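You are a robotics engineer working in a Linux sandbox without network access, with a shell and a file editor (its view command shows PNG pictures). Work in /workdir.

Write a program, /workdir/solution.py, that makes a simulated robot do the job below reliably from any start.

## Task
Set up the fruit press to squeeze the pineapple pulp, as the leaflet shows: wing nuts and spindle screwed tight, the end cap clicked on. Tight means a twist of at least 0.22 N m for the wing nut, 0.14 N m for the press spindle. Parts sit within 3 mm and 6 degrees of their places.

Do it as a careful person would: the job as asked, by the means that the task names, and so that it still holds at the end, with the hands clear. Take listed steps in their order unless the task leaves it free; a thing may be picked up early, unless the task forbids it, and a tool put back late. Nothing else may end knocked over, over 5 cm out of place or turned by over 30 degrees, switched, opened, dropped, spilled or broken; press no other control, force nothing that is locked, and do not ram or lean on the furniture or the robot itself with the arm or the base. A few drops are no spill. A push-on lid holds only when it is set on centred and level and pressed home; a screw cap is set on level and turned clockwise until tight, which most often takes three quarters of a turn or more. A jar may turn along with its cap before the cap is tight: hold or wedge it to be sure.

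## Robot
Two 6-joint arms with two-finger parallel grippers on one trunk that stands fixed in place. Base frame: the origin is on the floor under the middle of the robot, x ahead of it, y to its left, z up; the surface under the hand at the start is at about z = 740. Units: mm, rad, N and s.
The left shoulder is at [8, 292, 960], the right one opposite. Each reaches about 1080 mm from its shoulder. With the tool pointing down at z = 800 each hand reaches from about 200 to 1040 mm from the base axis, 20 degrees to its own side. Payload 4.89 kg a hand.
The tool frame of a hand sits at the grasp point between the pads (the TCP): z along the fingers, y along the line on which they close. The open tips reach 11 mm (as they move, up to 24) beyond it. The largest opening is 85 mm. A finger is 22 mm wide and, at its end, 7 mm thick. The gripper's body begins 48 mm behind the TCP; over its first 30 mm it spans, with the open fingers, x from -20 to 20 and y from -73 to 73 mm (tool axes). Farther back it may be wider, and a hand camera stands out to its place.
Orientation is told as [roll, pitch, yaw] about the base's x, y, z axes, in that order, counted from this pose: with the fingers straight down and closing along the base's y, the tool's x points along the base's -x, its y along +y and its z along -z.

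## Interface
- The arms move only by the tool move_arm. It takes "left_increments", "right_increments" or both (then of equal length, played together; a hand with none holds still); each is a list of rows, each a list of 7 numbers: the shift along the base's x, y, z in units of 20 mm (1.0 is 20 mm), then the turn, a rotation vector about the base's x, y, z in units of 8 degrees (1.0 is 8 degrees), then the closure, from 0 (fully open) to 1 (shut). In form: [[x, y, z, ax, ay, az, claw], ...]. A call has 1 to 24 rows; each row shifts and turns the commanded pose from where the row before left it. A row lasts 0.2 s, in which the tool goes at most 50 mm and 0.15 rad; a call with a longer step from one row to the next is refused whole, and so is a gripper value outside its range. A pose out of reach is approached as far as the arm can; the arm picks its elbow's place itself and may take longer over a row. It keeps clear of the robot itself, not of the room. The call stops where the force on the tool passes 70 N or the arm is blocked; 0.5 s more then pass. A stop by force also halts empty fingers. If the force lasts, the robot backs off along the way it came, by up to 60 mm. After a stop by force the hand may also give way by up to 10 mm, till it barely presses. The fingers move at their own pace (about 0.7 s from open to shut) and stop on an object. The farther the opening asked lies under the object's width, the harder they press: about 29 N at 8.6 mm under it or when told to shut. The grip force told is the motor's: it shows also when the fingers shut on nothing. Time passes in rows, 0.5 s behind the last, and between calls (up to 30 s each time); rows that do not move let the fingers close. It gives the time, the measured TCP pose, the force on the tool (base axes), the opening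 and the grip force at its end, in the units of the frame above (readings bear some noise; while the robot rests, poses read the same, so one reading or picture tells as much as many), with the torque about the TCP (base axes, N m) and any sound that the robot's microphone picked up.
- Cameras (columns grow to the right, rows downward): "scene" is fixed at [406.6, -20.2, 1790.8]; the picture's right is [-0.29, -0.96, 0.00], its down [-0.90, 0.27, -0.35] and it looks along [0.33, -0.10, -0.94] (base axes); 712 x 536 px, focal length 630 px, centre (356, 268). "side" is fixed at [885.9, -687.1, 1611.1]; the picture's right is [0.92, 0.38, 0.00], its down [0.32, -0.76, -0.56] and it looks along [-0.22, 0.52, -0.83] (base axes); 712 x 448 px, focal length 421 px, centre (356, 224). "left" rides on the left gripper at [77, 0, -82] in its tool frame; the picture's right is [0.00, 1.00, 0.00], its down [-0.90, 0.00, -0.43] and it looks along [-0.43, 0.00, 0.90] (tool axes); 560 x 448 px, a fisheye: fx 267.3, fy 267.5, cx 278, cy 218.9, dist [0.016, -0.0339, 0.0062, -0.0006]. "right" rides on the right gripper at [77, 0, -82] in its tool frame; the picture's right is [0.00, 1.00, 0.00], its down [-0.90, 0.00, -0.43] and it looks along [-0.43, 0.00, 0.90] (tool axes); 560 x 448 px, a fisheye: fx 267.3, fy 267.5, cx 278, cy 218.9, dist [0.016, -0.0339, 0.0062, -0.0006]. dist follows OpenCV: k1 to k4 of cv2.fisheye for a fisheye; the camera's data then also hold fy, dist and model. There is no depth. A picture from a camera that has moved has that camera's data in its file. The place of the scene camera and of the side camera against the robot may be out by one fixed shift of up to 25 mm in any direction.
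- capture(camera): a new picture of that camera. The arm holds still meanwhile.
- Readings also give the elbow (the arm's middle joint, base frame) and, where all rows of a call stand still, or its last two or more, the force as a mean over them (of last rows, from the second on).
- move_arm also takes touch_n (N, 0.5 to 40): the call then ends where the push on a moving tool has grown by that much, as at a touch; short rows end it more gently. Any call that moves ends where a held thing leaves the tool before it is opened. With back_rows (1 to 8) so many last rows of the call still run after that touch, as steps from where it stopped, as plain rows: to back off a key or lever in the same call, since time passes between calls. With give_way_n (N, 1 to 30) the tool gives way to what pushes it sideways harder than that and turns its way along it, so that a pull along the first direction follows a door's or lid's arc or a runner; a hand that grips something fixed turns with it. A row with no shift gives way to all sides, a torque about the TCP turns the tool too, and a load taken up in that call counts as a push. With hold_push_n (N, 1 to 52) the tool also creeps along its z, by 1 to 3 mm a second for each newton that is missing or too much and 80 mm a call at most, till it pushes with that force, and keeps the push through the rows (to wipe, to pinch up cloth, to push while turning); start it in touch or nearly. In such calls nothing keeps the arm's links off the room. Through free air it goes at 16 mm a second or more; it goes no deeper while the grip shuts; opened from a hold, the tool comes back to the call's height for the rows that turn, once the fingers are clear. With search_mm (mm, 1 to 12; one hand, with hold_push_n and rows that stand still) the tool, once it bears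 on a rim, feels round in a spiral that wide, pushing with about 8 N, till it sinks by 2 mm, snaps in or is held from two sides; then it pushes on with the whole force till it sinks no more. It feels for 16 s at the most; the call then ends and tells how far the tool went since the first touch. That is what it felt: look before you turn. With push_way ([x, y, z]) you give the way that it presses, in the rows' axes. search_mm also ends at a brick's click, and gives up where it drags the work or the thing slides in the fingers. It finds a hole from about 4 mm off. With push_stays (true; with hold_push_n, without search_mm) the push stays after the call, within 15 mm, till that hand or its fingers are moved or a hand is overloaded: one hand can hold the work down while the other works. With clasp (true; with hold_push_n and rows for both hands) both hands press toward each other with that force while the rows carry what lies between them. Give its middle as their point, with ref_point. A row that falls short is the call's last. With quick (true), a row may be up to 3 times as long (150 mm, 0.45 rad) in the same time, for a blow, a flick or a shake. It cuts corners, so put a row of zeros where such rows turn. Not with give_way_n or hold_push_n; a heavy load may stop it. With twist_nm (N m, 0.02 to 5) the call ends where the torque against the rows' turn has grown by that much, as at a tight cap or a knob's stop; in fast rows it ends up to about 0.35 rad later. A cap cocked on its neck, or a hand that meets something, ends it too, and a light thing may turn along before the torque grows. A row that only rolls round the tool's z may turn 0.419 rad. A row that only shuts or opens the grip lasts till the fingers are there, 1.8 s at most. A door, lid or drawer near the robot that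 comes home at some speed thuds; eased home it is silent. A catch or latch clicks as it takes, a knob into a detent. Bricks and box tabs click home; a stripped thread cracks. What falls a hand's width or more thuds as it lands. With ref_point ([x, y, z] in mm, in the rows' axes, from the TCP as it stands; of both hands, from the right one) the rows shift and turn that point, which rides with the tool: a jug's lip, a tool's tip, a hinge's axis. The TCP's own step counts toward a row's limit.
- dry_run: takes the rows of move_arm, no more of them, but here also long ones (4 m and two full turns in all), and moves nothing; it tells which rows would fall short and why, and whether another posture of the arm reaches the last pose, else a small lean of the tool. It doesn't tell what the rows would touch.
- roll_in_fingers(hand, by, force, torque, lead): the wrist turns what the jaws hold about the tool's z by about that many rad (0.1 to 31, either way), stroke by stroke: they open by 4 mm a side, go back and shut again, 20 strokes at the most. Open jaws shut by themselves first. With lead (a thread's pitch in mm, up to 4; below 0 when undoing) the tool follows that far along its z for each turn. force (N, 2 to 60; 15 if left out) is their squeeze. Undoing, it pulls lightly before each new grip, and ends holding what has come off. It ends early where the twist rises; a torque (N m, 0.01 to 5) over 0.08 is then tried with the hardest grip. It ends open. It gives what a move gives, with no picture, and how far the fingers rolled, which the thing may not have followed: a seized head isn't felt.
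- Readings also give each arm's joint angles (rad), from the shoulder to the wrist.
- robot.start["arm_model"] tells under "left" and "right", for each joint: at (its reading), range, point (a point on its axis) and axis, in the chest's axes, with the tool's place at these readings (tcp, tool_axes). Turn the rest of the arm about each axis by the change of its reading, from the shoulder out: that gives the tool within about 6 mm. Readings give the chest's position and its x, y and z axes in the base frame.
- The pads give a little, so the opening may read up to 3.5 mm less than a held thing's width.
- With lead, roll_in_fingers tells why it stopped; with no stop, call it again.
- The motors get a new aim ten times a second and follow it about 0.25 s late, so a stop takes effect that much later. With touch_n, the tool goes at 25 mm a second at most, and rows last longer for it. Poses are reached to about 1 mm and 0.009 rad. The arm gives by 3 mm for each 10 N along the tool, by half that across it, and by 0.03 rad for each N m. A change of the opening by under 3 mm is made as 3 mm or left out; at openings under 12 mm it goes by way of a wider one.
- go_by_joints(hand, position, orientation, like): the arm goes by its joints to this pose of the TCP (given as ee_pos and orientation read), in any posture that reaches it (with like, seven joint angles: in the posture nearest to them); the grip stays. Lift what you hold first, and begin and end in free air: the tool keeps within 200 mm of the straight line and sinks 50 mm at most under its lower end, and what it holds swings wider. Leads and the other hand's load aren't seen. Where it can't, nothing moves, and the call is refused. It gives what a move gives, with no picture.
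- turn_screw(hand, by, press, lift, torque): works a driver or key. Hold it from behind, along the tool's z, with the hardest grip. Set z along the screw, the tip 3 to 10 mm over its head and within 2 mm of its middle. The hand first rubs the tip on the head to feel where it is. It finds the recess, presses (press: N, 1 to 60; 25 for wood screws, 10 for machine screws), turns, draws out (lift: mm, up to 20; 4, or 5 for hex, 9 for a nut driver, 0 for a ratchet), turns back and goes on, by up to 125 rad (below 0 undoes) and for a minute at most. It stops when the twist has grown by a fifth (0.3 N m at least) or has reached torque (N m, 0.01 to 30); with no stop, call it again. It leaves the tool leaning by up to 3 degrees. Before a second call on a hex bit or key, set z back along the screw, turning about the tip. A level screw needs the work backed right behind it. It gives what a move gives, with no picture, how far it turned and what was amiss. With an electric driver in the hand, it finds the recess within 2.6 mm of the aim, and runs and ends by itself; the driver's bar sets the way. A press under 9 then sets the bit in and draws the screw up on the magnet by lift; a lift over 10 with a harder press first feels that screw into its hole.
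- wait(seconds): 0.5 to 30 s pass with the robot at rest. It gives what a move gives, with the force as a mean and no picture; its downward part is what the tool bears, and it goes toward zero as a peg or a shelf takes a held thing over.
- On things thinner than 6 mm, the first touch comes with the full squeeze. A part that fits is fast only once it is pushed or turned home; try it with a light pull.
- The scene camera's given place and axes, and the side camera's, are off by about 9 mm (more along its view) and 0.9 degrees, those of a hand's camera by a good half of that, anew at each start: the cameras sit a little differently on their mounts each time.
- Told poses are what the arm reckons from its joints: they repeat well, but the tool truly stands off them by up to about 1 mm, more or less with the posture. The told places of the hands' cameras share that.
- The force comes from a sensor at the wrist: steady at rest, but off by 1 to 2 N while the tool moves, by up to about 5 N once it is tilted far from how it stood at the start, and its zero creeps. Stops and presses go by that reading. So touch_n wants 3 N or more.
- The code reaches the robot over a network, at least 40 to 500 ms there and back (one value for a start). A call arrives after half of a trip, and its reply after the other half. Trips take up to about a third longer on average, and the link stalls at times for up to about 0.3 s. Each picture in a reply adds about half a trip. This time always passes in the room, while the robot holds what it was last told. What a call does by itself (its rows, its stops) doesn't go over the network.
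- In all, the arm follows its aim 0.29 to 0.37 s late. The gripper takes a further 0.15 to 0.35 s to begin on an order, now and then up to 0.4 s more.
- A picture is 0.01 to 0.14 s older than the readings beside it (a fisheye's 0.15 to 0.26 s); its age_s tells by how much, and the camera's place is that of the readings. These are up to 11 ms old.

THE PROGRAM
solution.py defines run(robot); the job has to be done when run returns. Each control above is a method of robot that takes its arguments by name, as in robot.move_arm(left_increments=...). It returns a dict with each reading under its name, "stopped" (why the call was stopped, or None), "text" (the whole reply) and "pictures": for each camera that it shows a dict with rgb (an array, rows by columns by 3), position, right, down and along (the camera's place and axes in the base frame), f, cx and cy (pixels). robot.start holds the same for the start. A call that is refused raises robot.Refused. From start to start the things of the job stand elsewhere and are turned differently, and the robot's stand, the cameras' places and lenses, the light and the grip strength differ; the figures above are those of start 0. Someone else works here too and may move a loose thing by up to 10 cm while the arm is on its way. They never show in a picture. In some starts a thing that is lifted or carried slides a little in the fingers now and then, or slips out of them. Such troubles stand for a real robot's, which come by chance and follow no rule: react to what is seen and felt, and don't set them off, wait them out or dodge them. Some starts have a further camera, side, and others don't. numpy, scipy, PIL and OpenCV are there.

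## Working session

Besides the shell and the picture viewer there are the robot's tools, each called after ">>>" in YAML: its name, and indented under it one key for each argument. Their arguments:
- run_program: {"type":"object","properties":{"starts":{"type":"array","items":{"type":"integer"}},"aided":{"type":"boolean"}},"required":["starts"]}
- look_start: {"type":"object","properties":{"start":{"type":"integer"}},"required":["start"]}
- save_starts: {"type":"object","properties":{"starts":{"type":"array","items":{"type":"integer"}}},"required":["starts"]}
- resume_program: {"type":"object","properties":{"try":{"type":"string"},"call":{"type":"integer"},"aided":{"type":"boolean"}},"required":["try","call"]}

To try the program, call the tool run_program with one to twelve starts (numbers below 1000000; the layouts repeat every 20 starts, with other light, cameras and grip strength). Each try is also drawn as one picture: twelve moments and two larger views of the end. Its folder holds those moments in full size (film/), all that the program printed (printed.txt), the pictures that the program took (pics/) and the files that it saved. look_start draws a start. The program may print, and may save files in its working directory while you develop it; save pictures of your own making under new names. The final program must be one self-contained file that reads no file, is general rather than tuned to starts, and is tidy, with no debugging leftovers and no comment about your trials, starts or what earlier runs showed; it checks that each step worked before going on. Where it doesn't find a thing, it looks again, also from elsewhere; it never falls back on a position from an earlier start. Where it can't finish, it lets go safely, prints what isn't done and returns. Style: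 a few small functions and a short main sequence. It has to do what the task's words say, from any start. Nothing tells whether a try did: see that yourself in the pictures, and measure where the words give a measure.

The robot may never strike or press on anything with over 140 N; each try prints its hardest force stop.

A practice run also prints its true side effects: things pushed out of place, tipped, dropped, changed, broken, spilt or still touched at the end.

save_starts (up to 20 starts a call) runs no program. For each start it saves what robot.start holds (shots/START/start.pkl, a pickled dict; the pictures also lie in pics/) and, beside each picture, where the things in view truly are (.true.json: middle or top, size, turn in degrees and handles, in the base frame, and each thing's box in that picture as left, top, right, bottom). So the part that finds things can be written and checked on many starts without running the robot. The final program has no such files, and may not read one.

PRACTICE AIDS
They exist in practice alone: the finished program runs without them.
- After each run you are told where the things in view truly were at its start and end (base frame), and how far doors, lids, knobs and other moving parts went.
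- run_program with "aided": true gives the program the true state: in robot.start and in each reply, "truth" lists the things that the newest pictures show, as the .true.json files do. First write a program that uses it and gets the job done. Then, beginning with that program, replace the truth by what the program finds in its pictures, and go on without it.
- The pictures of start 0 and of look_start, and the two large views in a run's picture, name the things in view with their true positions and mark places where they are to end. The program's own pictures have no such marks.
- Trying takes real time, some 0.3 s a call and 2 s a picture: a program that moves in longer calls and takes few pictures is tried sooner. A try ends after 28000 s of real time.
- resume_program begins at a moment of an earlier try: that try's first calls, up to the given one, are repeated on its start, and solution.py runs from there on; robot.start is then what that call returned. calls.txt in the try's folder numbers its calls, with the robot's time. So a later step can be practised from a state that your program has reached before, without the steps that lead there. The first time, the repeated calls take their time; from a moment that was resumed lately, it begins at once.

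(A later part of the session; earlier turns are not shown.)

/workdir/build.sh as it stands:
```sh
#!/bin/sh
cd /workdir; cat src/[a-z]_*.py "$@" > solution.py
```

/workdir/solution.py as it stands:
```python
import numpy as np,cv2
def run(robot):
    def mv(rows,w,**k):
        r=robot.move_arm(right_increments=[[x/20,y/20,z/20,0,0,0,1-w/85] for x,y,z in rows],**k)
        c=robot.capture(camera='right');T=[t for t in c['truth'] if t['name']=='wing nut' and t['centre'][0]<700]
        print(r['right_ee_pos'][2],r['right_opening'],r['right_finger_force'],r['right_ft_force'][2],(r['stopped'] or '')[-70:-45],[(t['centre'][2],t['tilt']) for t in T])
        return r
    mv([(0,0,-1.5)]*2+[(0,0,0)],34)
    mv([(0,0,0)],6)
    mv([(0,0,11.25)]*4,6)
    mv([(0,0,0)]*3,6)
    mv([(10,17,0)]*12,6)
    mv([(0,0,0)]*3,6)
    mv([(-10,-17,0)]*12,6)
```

```bash
cd /workdir && cat src/c_vision.py && cat dev/x_log.py
```

```text
# ---------------------------------------------------------------- seeing

def fingertip(opening):
    """How far the fingers reach beyond the TCP."""
    return np.sqrt(57.15 ** 2 - (opening / 2 - 5) ** 2) - 32.1


def corners(xs, ys, zs):
    return np.array([(x, y, z) for x in xs for y in ys for z in zs], float)


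class View:
    """A picture from a hand camera, with what the fingers hide masked out."""

    def __init__(self, picture, hand, q, opening):
        self.picture, self.hand, self.q = picture, hand, q
        self.blocks = obstacles([])
        self.rgb = picture["rgb"].astype(np.float32)
        self.told = Rotation.from_matrix(np.array([picture[way] for way in ("right", "down", "along")]).T).as_matrix()
        rows, columns = np.indices(self.rgb.shape[:2])
        self.free = (np.hypot(columns - picture["cx"], rows - picture["cy"]) < 272).astype(np.uint8)
        self.free[:3] = self.free[362:] = 0
        y, z = opening / 2, -fingertip(opening)
        for side in (-1, 1):
            self.hide(carried(q, corners((-12, 12), (side * (y - 1), side * (y + 14)), (z - 1, z + 40))))
            self.hide(carried(q, np.vstack([corners((-19, 19), (side * (y - 1), side * (y + 34)), (z + 38,)),
                                            corners((-21, 21), (side * 5, side * 76), (70,))])))

    def hide(self, points):
        cv2.fillConvexPoly(self.free, cv2.convexHull(np.round(self.project(points)).astype(np.int32)), 0)

    def discount(self, edges):
        """Masks out edges that are accounted for."""
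        _, pixels, along, facing = self.meet(edges)
        strokes = np.stack([pixels - 2 * along, pixels + 2 * along], 1)[facing]
        cv2.polylines(self.free, np.round(strokes).astype(np.int32), False, 0, 2)

    @property
    def eye(self):
        return carried(self.q, CAMERA) + self.told @ self.hand.mount[:3]

    def project(self, points):
        v = (points - self.eye) @ (self.told @ axes(self.hand.mount))
        off_axis = np.hypot(v[..., 0], v[..., 1]) + 1e-9
        angle = np.arctan2(off_axis, v[..., 2])
        bent = angle * np.polyval([*self.picture["dist"][::-1], 1], np.minimum(angle, 1.4) ** 2)
        focal = self.picture["f"], self.picture["fy"]
        return v[..., :2] * (bent / off_axis)[..., None] * focal + (self.picture["cx"], self.picture["cy"])

    def outline(self, edges):
        """Where the edges lie in space, with round things' outlines as this camera sees them."""
        aside = np.cross(edges[..., 3:6], self.eye - edges[..., :3])
        return edges[..., :3] + aside * edges[..., 6:7] / (np.linalg.norm(aside, axis=-1, keepdims=True) + 1e-9)

    def meet(self, edges):
        """For each edge sample: its point, its pixel, its direction in the picture, and whether it faces the camera."""
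        points = self.outline(edges)
        pixels = self.project(points)
        along = self.project(points + 0.1 * edges[..., 3:6]) - pixels
        along /= np.linalg.norm(along, axis=-1, keepdims=True) + 1e-9
        sight = self.eye - points
        return points, pixels, along, (edges[..., 7:] * sight).sum(-1) > -np.linalg.norm(sight, axis=-1)

    def covered(self, points):
        """Which of the points have a block in front of them. Wide round blocks are open at the top."""
        (x, y, z), (radius, foot, top) = points.T[:, :, None], self.blocks.T[6:]
        way = np.clip((np.linspace(foot, top, 8)[:, None] - z) / (self.eye[2] - z), 0, 1)
        crossed = outside(self.blocks, x + way * (self.eye[0] - x), y + way * (self.eye[1] - y)) < 1
        gap = outside(self.blocks, x, y)
        behind = np.where((gap > 2.5) | (z < foot - 1), crossed.any(0), (gap < -2.5) & (radius > 30) & ~crossed[-1])
        return (behind & (z < top - 1)).any(1)

    def sample(self, image, pixels):
        return cv2.remap(image, pixels.astype(np.float32), None, cv2.INTER_LINEAR)


def directions(image):
    """Each pixel's edge direction as a complex number of twice its angle, of size 1 at a clear edge."""
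    image = cv2.GaussianBlur(image, (0, 0), 0.7)
    doubled = -(((cv2.Sobel(image, -1, 1, 0) + 1j * cv2.Sobel(image, -1, 0, 1)) / 8) ** 2).sum(2)
    return doubled / (abs(doubled) + 40)


def rate(views, edges, poses):
    """How well the edges lie on the pictures' edges, for each of many poses."""
    edges = edges[::len(edges) // 100 + 1]
    fields = [np.dstack([field.real, field.imag]) for field in (directions(view.rgb) for view in views)]
    scores = []
    for batch in np.array_split(poses, len(poses) // 2000 + 1):
        placed, total, count = moved(edges, batch), 0, 0
        for view, field in zip(views, fields):
            _, pixels, along, facing = view.meet(placed)
            seen = view.sample(view.free, pixels) * facing
            (x, y), (real, imag) = along.T, view.sample(field, pixels).T
            total, count = total + (seen * (real * (x * x - y * y) + imag * 2 * x * y).T).sum(1), count + seen.sum(1)
        scores.append(total / np.maximum(count, 0.4 * len(edges) * len(views)))
    return np.concatenate(scores)


def grain(views, xs, ys, z):
    """Edge directions on a level plane, as a mean over the views."""
    plane = np.dstack([*np.meshgrid(xs, ys), np.full((len(ys), len(xs)), z)])
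    total, weights = 0, 0.3
    for view in views:
        pixels = view.project(plane)
        steep = (view.eye[2] - z) / np.linalg.norm(plane - view.eye, axis=2)
        weight = cv2.erode(view.sample(view.free, pixels), np.ones((3, 3))) * np.clip(4 * steep - 2, 0, 1)
        total, weights = total + weight * directions(view.sample(view.rgb, pixels)), weights + weight
    return total / weights


def search(views, part, near, spread, cell, turns, count=1):
    """The best places for the part within spread of near, each with the best of the turns, best first."""
    edges = moved(part.edges[::len(part.edges) // 120 + 1], turns)
    edges[..., :3] += edges[..., 6:7] * np.cross(edges[..., 3:6], (0, 0, 1))
    pad, half = int(abs(edges[..., :2]).max() / cell) + 2, (np.array(spread) / cell).astype(int)
    xs, ys = (near[i] + cell * np.arange(-half[i] - pad, half[i] + pad + 1) for i in (0, 1))
    level = cache(lambda z: grain(views, xs, ys, near[2] + z * cell))
    match = cache(lambda z, way: (level(z) * np.exp(-1j * way * np.pi / 6)).real.astype(np.float32))
    (columns, rows), best, which = 2 * half + 1, -1, 0
    for i, turned in enumerate(edges):
        flat = turned[abs(turned[:, 5]) < 0.8]
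        cells = np.round(flat[:, :3] / cell).astype(int) + (pad, pad, 0)
        ways = np.round(np.arctan2(flat[:, 4], flat[:, 3]) * 12 / np.pi).astype(int) % 12
        score = sum(match(z, way)[y:y + rows, x:x + columns] for (x, y, z), way in zip(cells.tolist(), ways.tolist()))
        score /= np.sqrt(len(flat) * len(turned))
        best, which = np.maximum(best, score), np.where(score > best, i, which)
    x, y = np.meshgrid(xs[pad:-pad], ys[pad:-pad])
    found = []
    for _ in range(count):
        at = np.unravel_index(best.argmax(), best.shape)
        found.append((best[at], turns[which[at]] + pose(x[at], y[at], near[2])))
        best[np.hypot(x - x[at], y - y[at]) < max(part.size / 2, 10)] = -1
    return found


def spins(yaws):
    return np.array([pose(yaw=yaw) for yaw in yaws])


def trace(view, edges, width):
    """For each edge sample, the picture's edge within width pixels: place, normal, seen at all, found."""
    points, pixels, along, facing = view.meet(edges)
    normal = np.c_[along[:, 1], -along[:, 0]]
    steps = np.arange(-width - 0.75, width + 0.76, 0.25)
    across = pixels[:, None] + normal[:, None] * steps[:, None]
    before, middle, after = (view.sample(view.rgb, across + k * along[:, None]) for k in (-1, 0, 1))
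    profile = (before + middle + after) / 3
    slope = np.linalg.norm(profile[:, 4:] - profile[:, :-4], axis=2)
    lengthwise = np.linalg.norm(after - before, axis=2)[:, 3:-3] / 2
    left, here, right, steps = slope[:, :-2], slope[:, 1:-1], slope[:, 2:], steps[3:-3]
    peak = (here > left) & (here >= right) & (here > 5) & (here > 1.5 * lengthwise)
    merit = peak * np.sqrt(np.minimum(here, 50)) * np.exp(-0.5 * (steps / width) ** 2)
    at = np.arange(len(edges)), merit.argmax(1)
    shift = steps[at[1]] + 0.125 * (left[at] - right[at]) / np.minimum(left[at] - 2 * here[at] + right[at], -1e-6) * peak[at]
    glare = (profile.mean(2).min(1) > 235) & ~peak[at]
    seen = (view.sample(view.free, across).min(1) > 0) & facing & ~glare & ~view.covered(points)
    return pixels + normal * shift[:, None], normal, seen, seen & peak[at]


def misfits(views, edges, traces):
    return np.concatenate([((view.project(view.outline(edges)) - pixels) * normal).sum(1)[found]
                           for view, (pixels, normal, _, found) in zip(views, traces)])


def refine(views, edges, q, leeway, widths=(4, 2.5, 1.5, 1.5)):
    """Fits the edges to the views, from the pose q. Gives the pose and the share of edges that agree.

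    The leeway tells how far q may be off, along and about its own axes.
    """
    spans = np.diag(leeway)[np.flatnonzero(leeway)]
    x = np.zeros(len(spans))

    def placed(x):
        return moved(edges, compose(q, x @ spans))

    for width in widths:
        traces = [trace(view, placed(x), width) for view in views]
        fit = least_squares(lambda x: np.r_[misfits(views, placed(x), traces), 0.3 * x], x,
                            loss="cauchy", f_scale=width / 4, max_nfev=12)
        x = fit.x
    seen = sum(t[2].sum() for t in traces)
    return compose(q, x @ spans), (abs(fit.fun[:-len(x)]) < 0.8).sum() / max(seen, 0.3 * len(edges))


def explore(views, edges, q, spread):
    """Like refine, for a pose that may be further off than the edges lie apart. The nearer of equal fits wins."""
    random, spread = np.random.default_rng(0), np.array(spread)
    tried = random.normal(0, 0.5, (4000, 6))
    for size in (0.15, 0.06, 0):
        best = tried[np.argsort(-rate(views, edges, compose(q, tried * spread)))[:24]]
        tried = np.repeat(best, 50, 0) + random.normal(0, size, (1200, 6))
    fits = [refine(views, edges, compose(q, x * spread), spread / 3, (2.5, 1.5, 1.5)) for x in (np.zeros(6), *best[::8])]
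    return max(fits, key=lambda fit: fit[1] - 0.015 * np.linalg.norm(fit[0][:3] - q[:3]))


def sightings(views, part, near, spread, turn=180):
    """Where the part may stand within spread mm and turn degrees of near: merit, pose and share for each."""
    spread = np.broadcast_to(spread, 2)
    cell = float(np.clip(max(part.size / 80, spread.max() / 100), 1, 2))
    turn = min(turn, part.period / 2)
    yaws = near[5] + np.linspace(-turn, turn, 2 * int(np.radians(turn) * part.size / cell / 2 + 0.9) + 1)
    places = search(views, part, near, spread, cell, spins(yaws), 4)
    if spread.max() < 20:
        places = [places[0], (places[0][0], near)]
    fits = [refine(views, part.edges, q, (3, 3, 0, 0, 0, 3 * (part.period > 0))) for _, q in places]
    return [(score + share, q, share) for (score, _), (q, share) in zip(places, fits)]


def tumbles(part, floors):
    """Ways in which the part may lean or lie on the floors, with its middle over the origin, in groups of like ones."""
    random, count = np.random.default_rng(0), 6000 if part.period else 2400
    way = np.linspace(0, 720, count)
    slope = np.where(way < 360, random.uniform(0, 50, count), random.normal(85, 12, count))
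    turns = Rotation.from_euler("zxz", np.c_[random.uniform(0, 360, count), slope, way], degrees=True).as_matrix()
    poses = np.c_[-turns @ part.middle[:3], angles(turns)]
    poses[:, 2] += random.choice(floors, count) - part.lowest(poses)
    return np.split(poses, 8)[:4 if part.flat else 8]


def sightings_askew(views, part, near, spread, floors):
    """Like sightings, for a part that does not stand upright."""
    spread = np.broadcast_to(spread, 2)
    cell = float(np.clip(max(part.size / 15, spread.max() / 100), 1.5, 4))
    places = [place for turns in tumbles(part, floors) for place in search(views, part, pose(*near[:2]), spread, cell, turns)]
    edges, turn = moved(part.edges, -part.middle), 400 / part.span
    fits = [explore(views, edges, compose(q, part.middle), (5, 5, 8, turn, turn, 25 * (part.period > 0))) for _, q in places]
    return [(score + share, compose(q, -part.middle), share) for (score, _), (q, share) in zip(places, fits)]


def locate(views, part, near, spread, turn=180, least=0.5):
    """The pose of the part within spread mm and turn degrees of near, or None."""
    _, q, share = max(sightings(views, part, near, spread, turn), key=lambda sighting: sighting[0])
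    return q if share >= least else None


def calibrate(hand, views, frame):
    """Finds how the hand's camera sits on its mount from views of the frame. Gives the frame's pose."""
    edges, leeway = FRAME.edges, np.array([8, 8, 8, 1, 1, 1])
    guesses = [search([view], FRAME, frame, (20, 20), 2.5, spins(frame[5] + np.arange(-3, 4, 1.5)))[0][1] for view in views]
    guesses = [refine([view], edges, q, (5, 5, 5, 0, 0, 2))[0] for view, q in zip(views, guesses)]
    traces = [trace(view, moved(edges, q), 2) for view, q in zip(views, guesses)]

    def residuals(x):
        hand.mount = x[:6] * leeway
        return np.r_[misfits(views, moved(edges, frame + pose(x[6], x[7], yaw=x[8])), traces), 0.3 * x[:6]]

    x = np.r_[hand.mount / leeway, 0, 0, 0]
    for width in (4, 2.5, 2, 1.5, 1.5):
        x = least_squares(residuals, x, loss="cauchy", f_scale=width / 4, max_nfev=15).x
        residuals(x)
        found = frame + pose(x[6], x[7], yaw=x[8])
        traces = [trace(view, moved(edges, found), min(width, 2.5)) for view in views]
    return found




# ================= development logging
import pickle,traceback,builtins,os
_LOG=open('log.txt','w');_ST=dict(n=0,truth=[],t=0,pic=0,bench=None)
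def log(*a): builtins.print(*a,file=_LOG,flush=True)
def _f(q,n=1): return '['+' '.join(f'{v:.{n}f}' for v in np.atleast_1d(q))+']'
_TN={'frame':'press frame','glass':'juice glass','pan':'juice pan','sleeve':'perforated sleeve','pulp':'pineapple pulp bundle','piston':'wooden piston','crossbar':'crossbar','washer':'thick washer','wheel':'hand wheel','wing nut':'wing nut','spindle':'press spindle','cap':'end cap','board':'parts board','saucer':'small saucer','block':'spindle block'}
def _true(part,q):
    T=[t for t in _ST['truth'] if t['name']==_TN[part.name]]
    if not T: return ''
    t=min(T,key=lambda t:apart(np.array(t['centre']),q));p=pose(*t['centre'][:2],t['foot_top_z'][0],yaw=t['yaw'])
    p=compose(p,pose(y=33 if part is FRAME else 16 if part is PAN else 0))
    return f" TRUE{_f(p[[0,1,2,5]])} top{t['foot_top_z'][1]} tilt{t['tilt']}"
class _Robot:
    def __init__(s,r): s.r=r;s.start=r.start;s.Refused=r.Refused
    def capture(s,**k):
        r=s.r.capture(**k);_ST['n']+=1;_ST['truth']=r.get('truth',[]);_ST['pic']=_ST['n'];log(f"#{_ST['n']} capture {k['camera']}");return r
    def move_arm(s,**k):
        r=s.r.move_arm(**k);_ST['n']+=1;n='left' if 'left_increments' in k else 'right';rows=np.array(k[n+'_increments']);_ST['t']=r['t']
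        extra=[l.replace('the commanded pose now lies on the row\'s line, as far along as the tool got','') for l in r['text'].split('\n') if not l.startswith(('left','right','chest','t:'))]
        log(f"#{_ST['n']} t{r['t']} {n[0].upper()} {len(rows)}r d{_f(rows[:,:3].sum(0)*20)} a{_f(rows[:,3:6].sum(0)*8)}",*[f'{a}={b if np.ndim(b) else round(b,2)}' for a,b in k.items() if 'incr' not in a and a!='push_way'],f"-> {_f(r[n+'_ee_pos'])}{_f(np.degrees(r[n+'_orientation']))} F{_f(r[n+'_ft_force'])} M{_f(r[n+'_moment'],2)} w{r[n+'_opening']} g{r[n+'_finger_force']}",*extra)
        if 'left the tool' in r['text'] and '_drops' not in globals():
            s.r.wait(seconds=3);_ST['n']+=1;s.capture(camera='scene')
            for t in _ST['truth']: log('   DROPTRUTH',t['name'],t['centre'],t['foot_top_z'],'tilt',t['tilt'],'yaw',t['yaw'])
        return r
def _draw(v,E,name,label):
    uv=v.project(v.outline(E));c=np.clip(np.round((uv.min(0)+uv.max(0))/2),50,500);half=float(np.clip(np.ptp(uv,axis=0).max()/2+14,45,230));z=200/half
    rgb=v.picture['rgb'][...,::-1].copy();rgb[v.free==0]=rgb[v.free==0]//4*3+np.uint8([50,0,0])
    M=np.array([[z,0,200-z*c[0]],[0,z,200-z*c[1]]]);im=cv2.warpAffine(rgb,M,(400,400),flags=cv2.INTER_CUBIC)
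    uv=uv[trace(v,E,1.5)[2]]
    for p in np.clip(uv@M[:,:2].T+M[:,2],-999,999): cv2.circle(im,tuple(int(x) for x in np.round(p*8)),7,(255,0,255),-1,cv2.LINE_AA,3)
    cv2.putText(im,label,(2,14),0,.5,(255,255,0),1,cv2.LINE_AA);cv2.imwrite(name,im)
_refine=refine
def refine(views,edges,q,leeway,*a):
    r=_refine(views,edges,q,leeway,*a)
    if tuple(leeway[:3])==(1,1,0): log(f'   support {_f(r[0][[0,1,2,5]])} moved{_f(r[0][:2]-q[:2])} {r[1]:.2f}')
    _ST.setdefault('shares',[]).append(round(float(r[1]),2));_ST['last']=r;return r
_locate=locate
def locate(views,part,near,spread,*a,**k):
    _ST['shares']=[];q=_locate(views,part,near,spread,*a,**k)
    log(f"   locate {part.name} in {len(views)} spread {spread} shares {_f(_ST['shares'],2)}",'NONE' if q is None else f'{_f(q[[0,1,2,5]])} moved{_f(np.r_[q[:2]-near[:2],wrap(q[5]-near[5])]) if np.max(spread)<200 else ""}',_true(part,near if q is None else q) if len(views)<4 else '')
    if len(views)<=2: _draw(views[-1],moved(part.edges,near if q is None else q),f"o_{_ST['pic']:03d}_{part.name[:4]}.jpg",f"{_ST['pic']} {part.name} {_ST['shares']}")
    return q
_cands=Bench.candidates
def _bc(s,views,thing,seat,near,spread):
    import time;t0=time.time();r=_cands(s,views,thing,seat,near,spread);P=thing.part
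    log(f'   candidates {P.name} spread {spread} {time.time()-t0:.0f}s',*[f'{m:.2f}/{sh:.2f}{_f(compose(q,P.middle)[:3],0)}t{tilt(q):.0f}' for m,q,sh in r[:4]],_true(P,r[0][1] if r else near))
    if r and np.max(spread)<50: _draw(views[0],moved(P.edges,r[0][1]),f"o_{_ST['pic']:03d}_cand.jpg",f"{_ST['pic']} {P.name} {r[0][2]:.2f} t{tilt(r[0][1]):.0f}")
    return r
Bench.candidates=_bc
_look=Bench.look
def _blook(s,hand):
    v=_look(s,hand)
    pickle.dump(dict(part=hand.load and hand.load.part.name,hold=hand.hold,q=v.q,w=float(hand.read('opening')),arm=hand.name,mount=hand.mount,pic={k:x for k,x in v.picture.items() if k!='rgb'},png=cv2.imencode('.png',v.picture['rgb'])[1],truth=_ST['truth'],things=[(t.part.name,t.q,t.fitted,t.lost) for t in s.things]),open(f"{'h' if hand.load else 'e'}_{_ST['pic']:03d}.pkl",'wb'))
    return v
Bench.look=_blook
_mh=measure_hold
def measure_hold(hand,view,*a):
    h=hand.hold.copy();free=view.free.copy();part=hand.load.part;_ST['shares']=[];share=_mh(hand,view,*a)
    at=compose(view.q,hand.hold);d=np.r_[hand.hold[:3]-h[:3],wrap(hand.hold[3:]-h[3:])]
    log(f"   hold {part.name} share {share:.2f} stay {_ST['shares'][0]:.2f} {_f(hand.hold)}",f"change {_f(d)}" if abs(d).max()>0 else '',f"at{_f(at)}",_true(part,at))
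    free,view.free=view.free,free;_draw(view,moved(part.edges,at),f"o_{_ST['pic']:03d}_held.jpg",f"{_ST['pic']} held {share:.2f}");view.free=free
    return share
_cg=choose_grasp
def choose_grasp(*a):
    r=_cg(*a);log(f"== {a[1].part.name} at {_f(a[2],0)}:",r and f"{r[0].name} grasp{_f(r[1])} yaw {r[2]:.0f}");return r
_lower=lower
def lower(hand,goal,step,*a,**k):
    log(f"   lower {step.part.name} goal{_f(goal)}");r=_lower(hand,goal,step,*a,**k);log(f"   lowered {step.part.name} {r} off{_f(hand.pose-goal)}");return r
_cal=calibrate
def calibrate(hand,*a):
    r=_cal(hand,*a);log(f'   mount {hand.name} {_f(hand.mount,2)} frame{_f(r)}');return r
_binit=Bench.__init__
def _init(s,r): _binit(s,r);_ST['bench']=s
Bench.__init__=_init
def print(*a):
    log('PRINT',*a)
    if 'is in place' not in a[0]: builtins.print(f"t{_ST['t']} #{_ST['n']}",*a)
_run=run
def run(robot):
    try: _run(_Robot(robot))
    except Exception: log(traceback.format_exc());builtins.print(traceback.format_exc()[-600:])
```

```bash
cd /workdir && ./build.sh dev/x_log.py && python3 -c "import solution" && python3 -m pyflakes solution.py 2>/dev/null | head; ls runs | tail -5; cat dev/s.sh
```

```text
019_start69
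019_start74
019_start76
020_start76
021_start76
#!/bin/sh
# compact log: s.sh RUN [from-line-pattern]
grep -v -E '^#[0-9]+ (t|capture)|in 1[0-9] spread|^   lower ' runs/$1/log.txt | sed -e 's/ in 1 spread / /' -e 's/ shares / /' -e 's/   locate/ L/' -e 's/ top[0-9.]* tilt/ t/' -e 's/ 740.0//g' -e 's/-0\.0\b/0/g' -e 's/\b0\.0\b/0/g'
```

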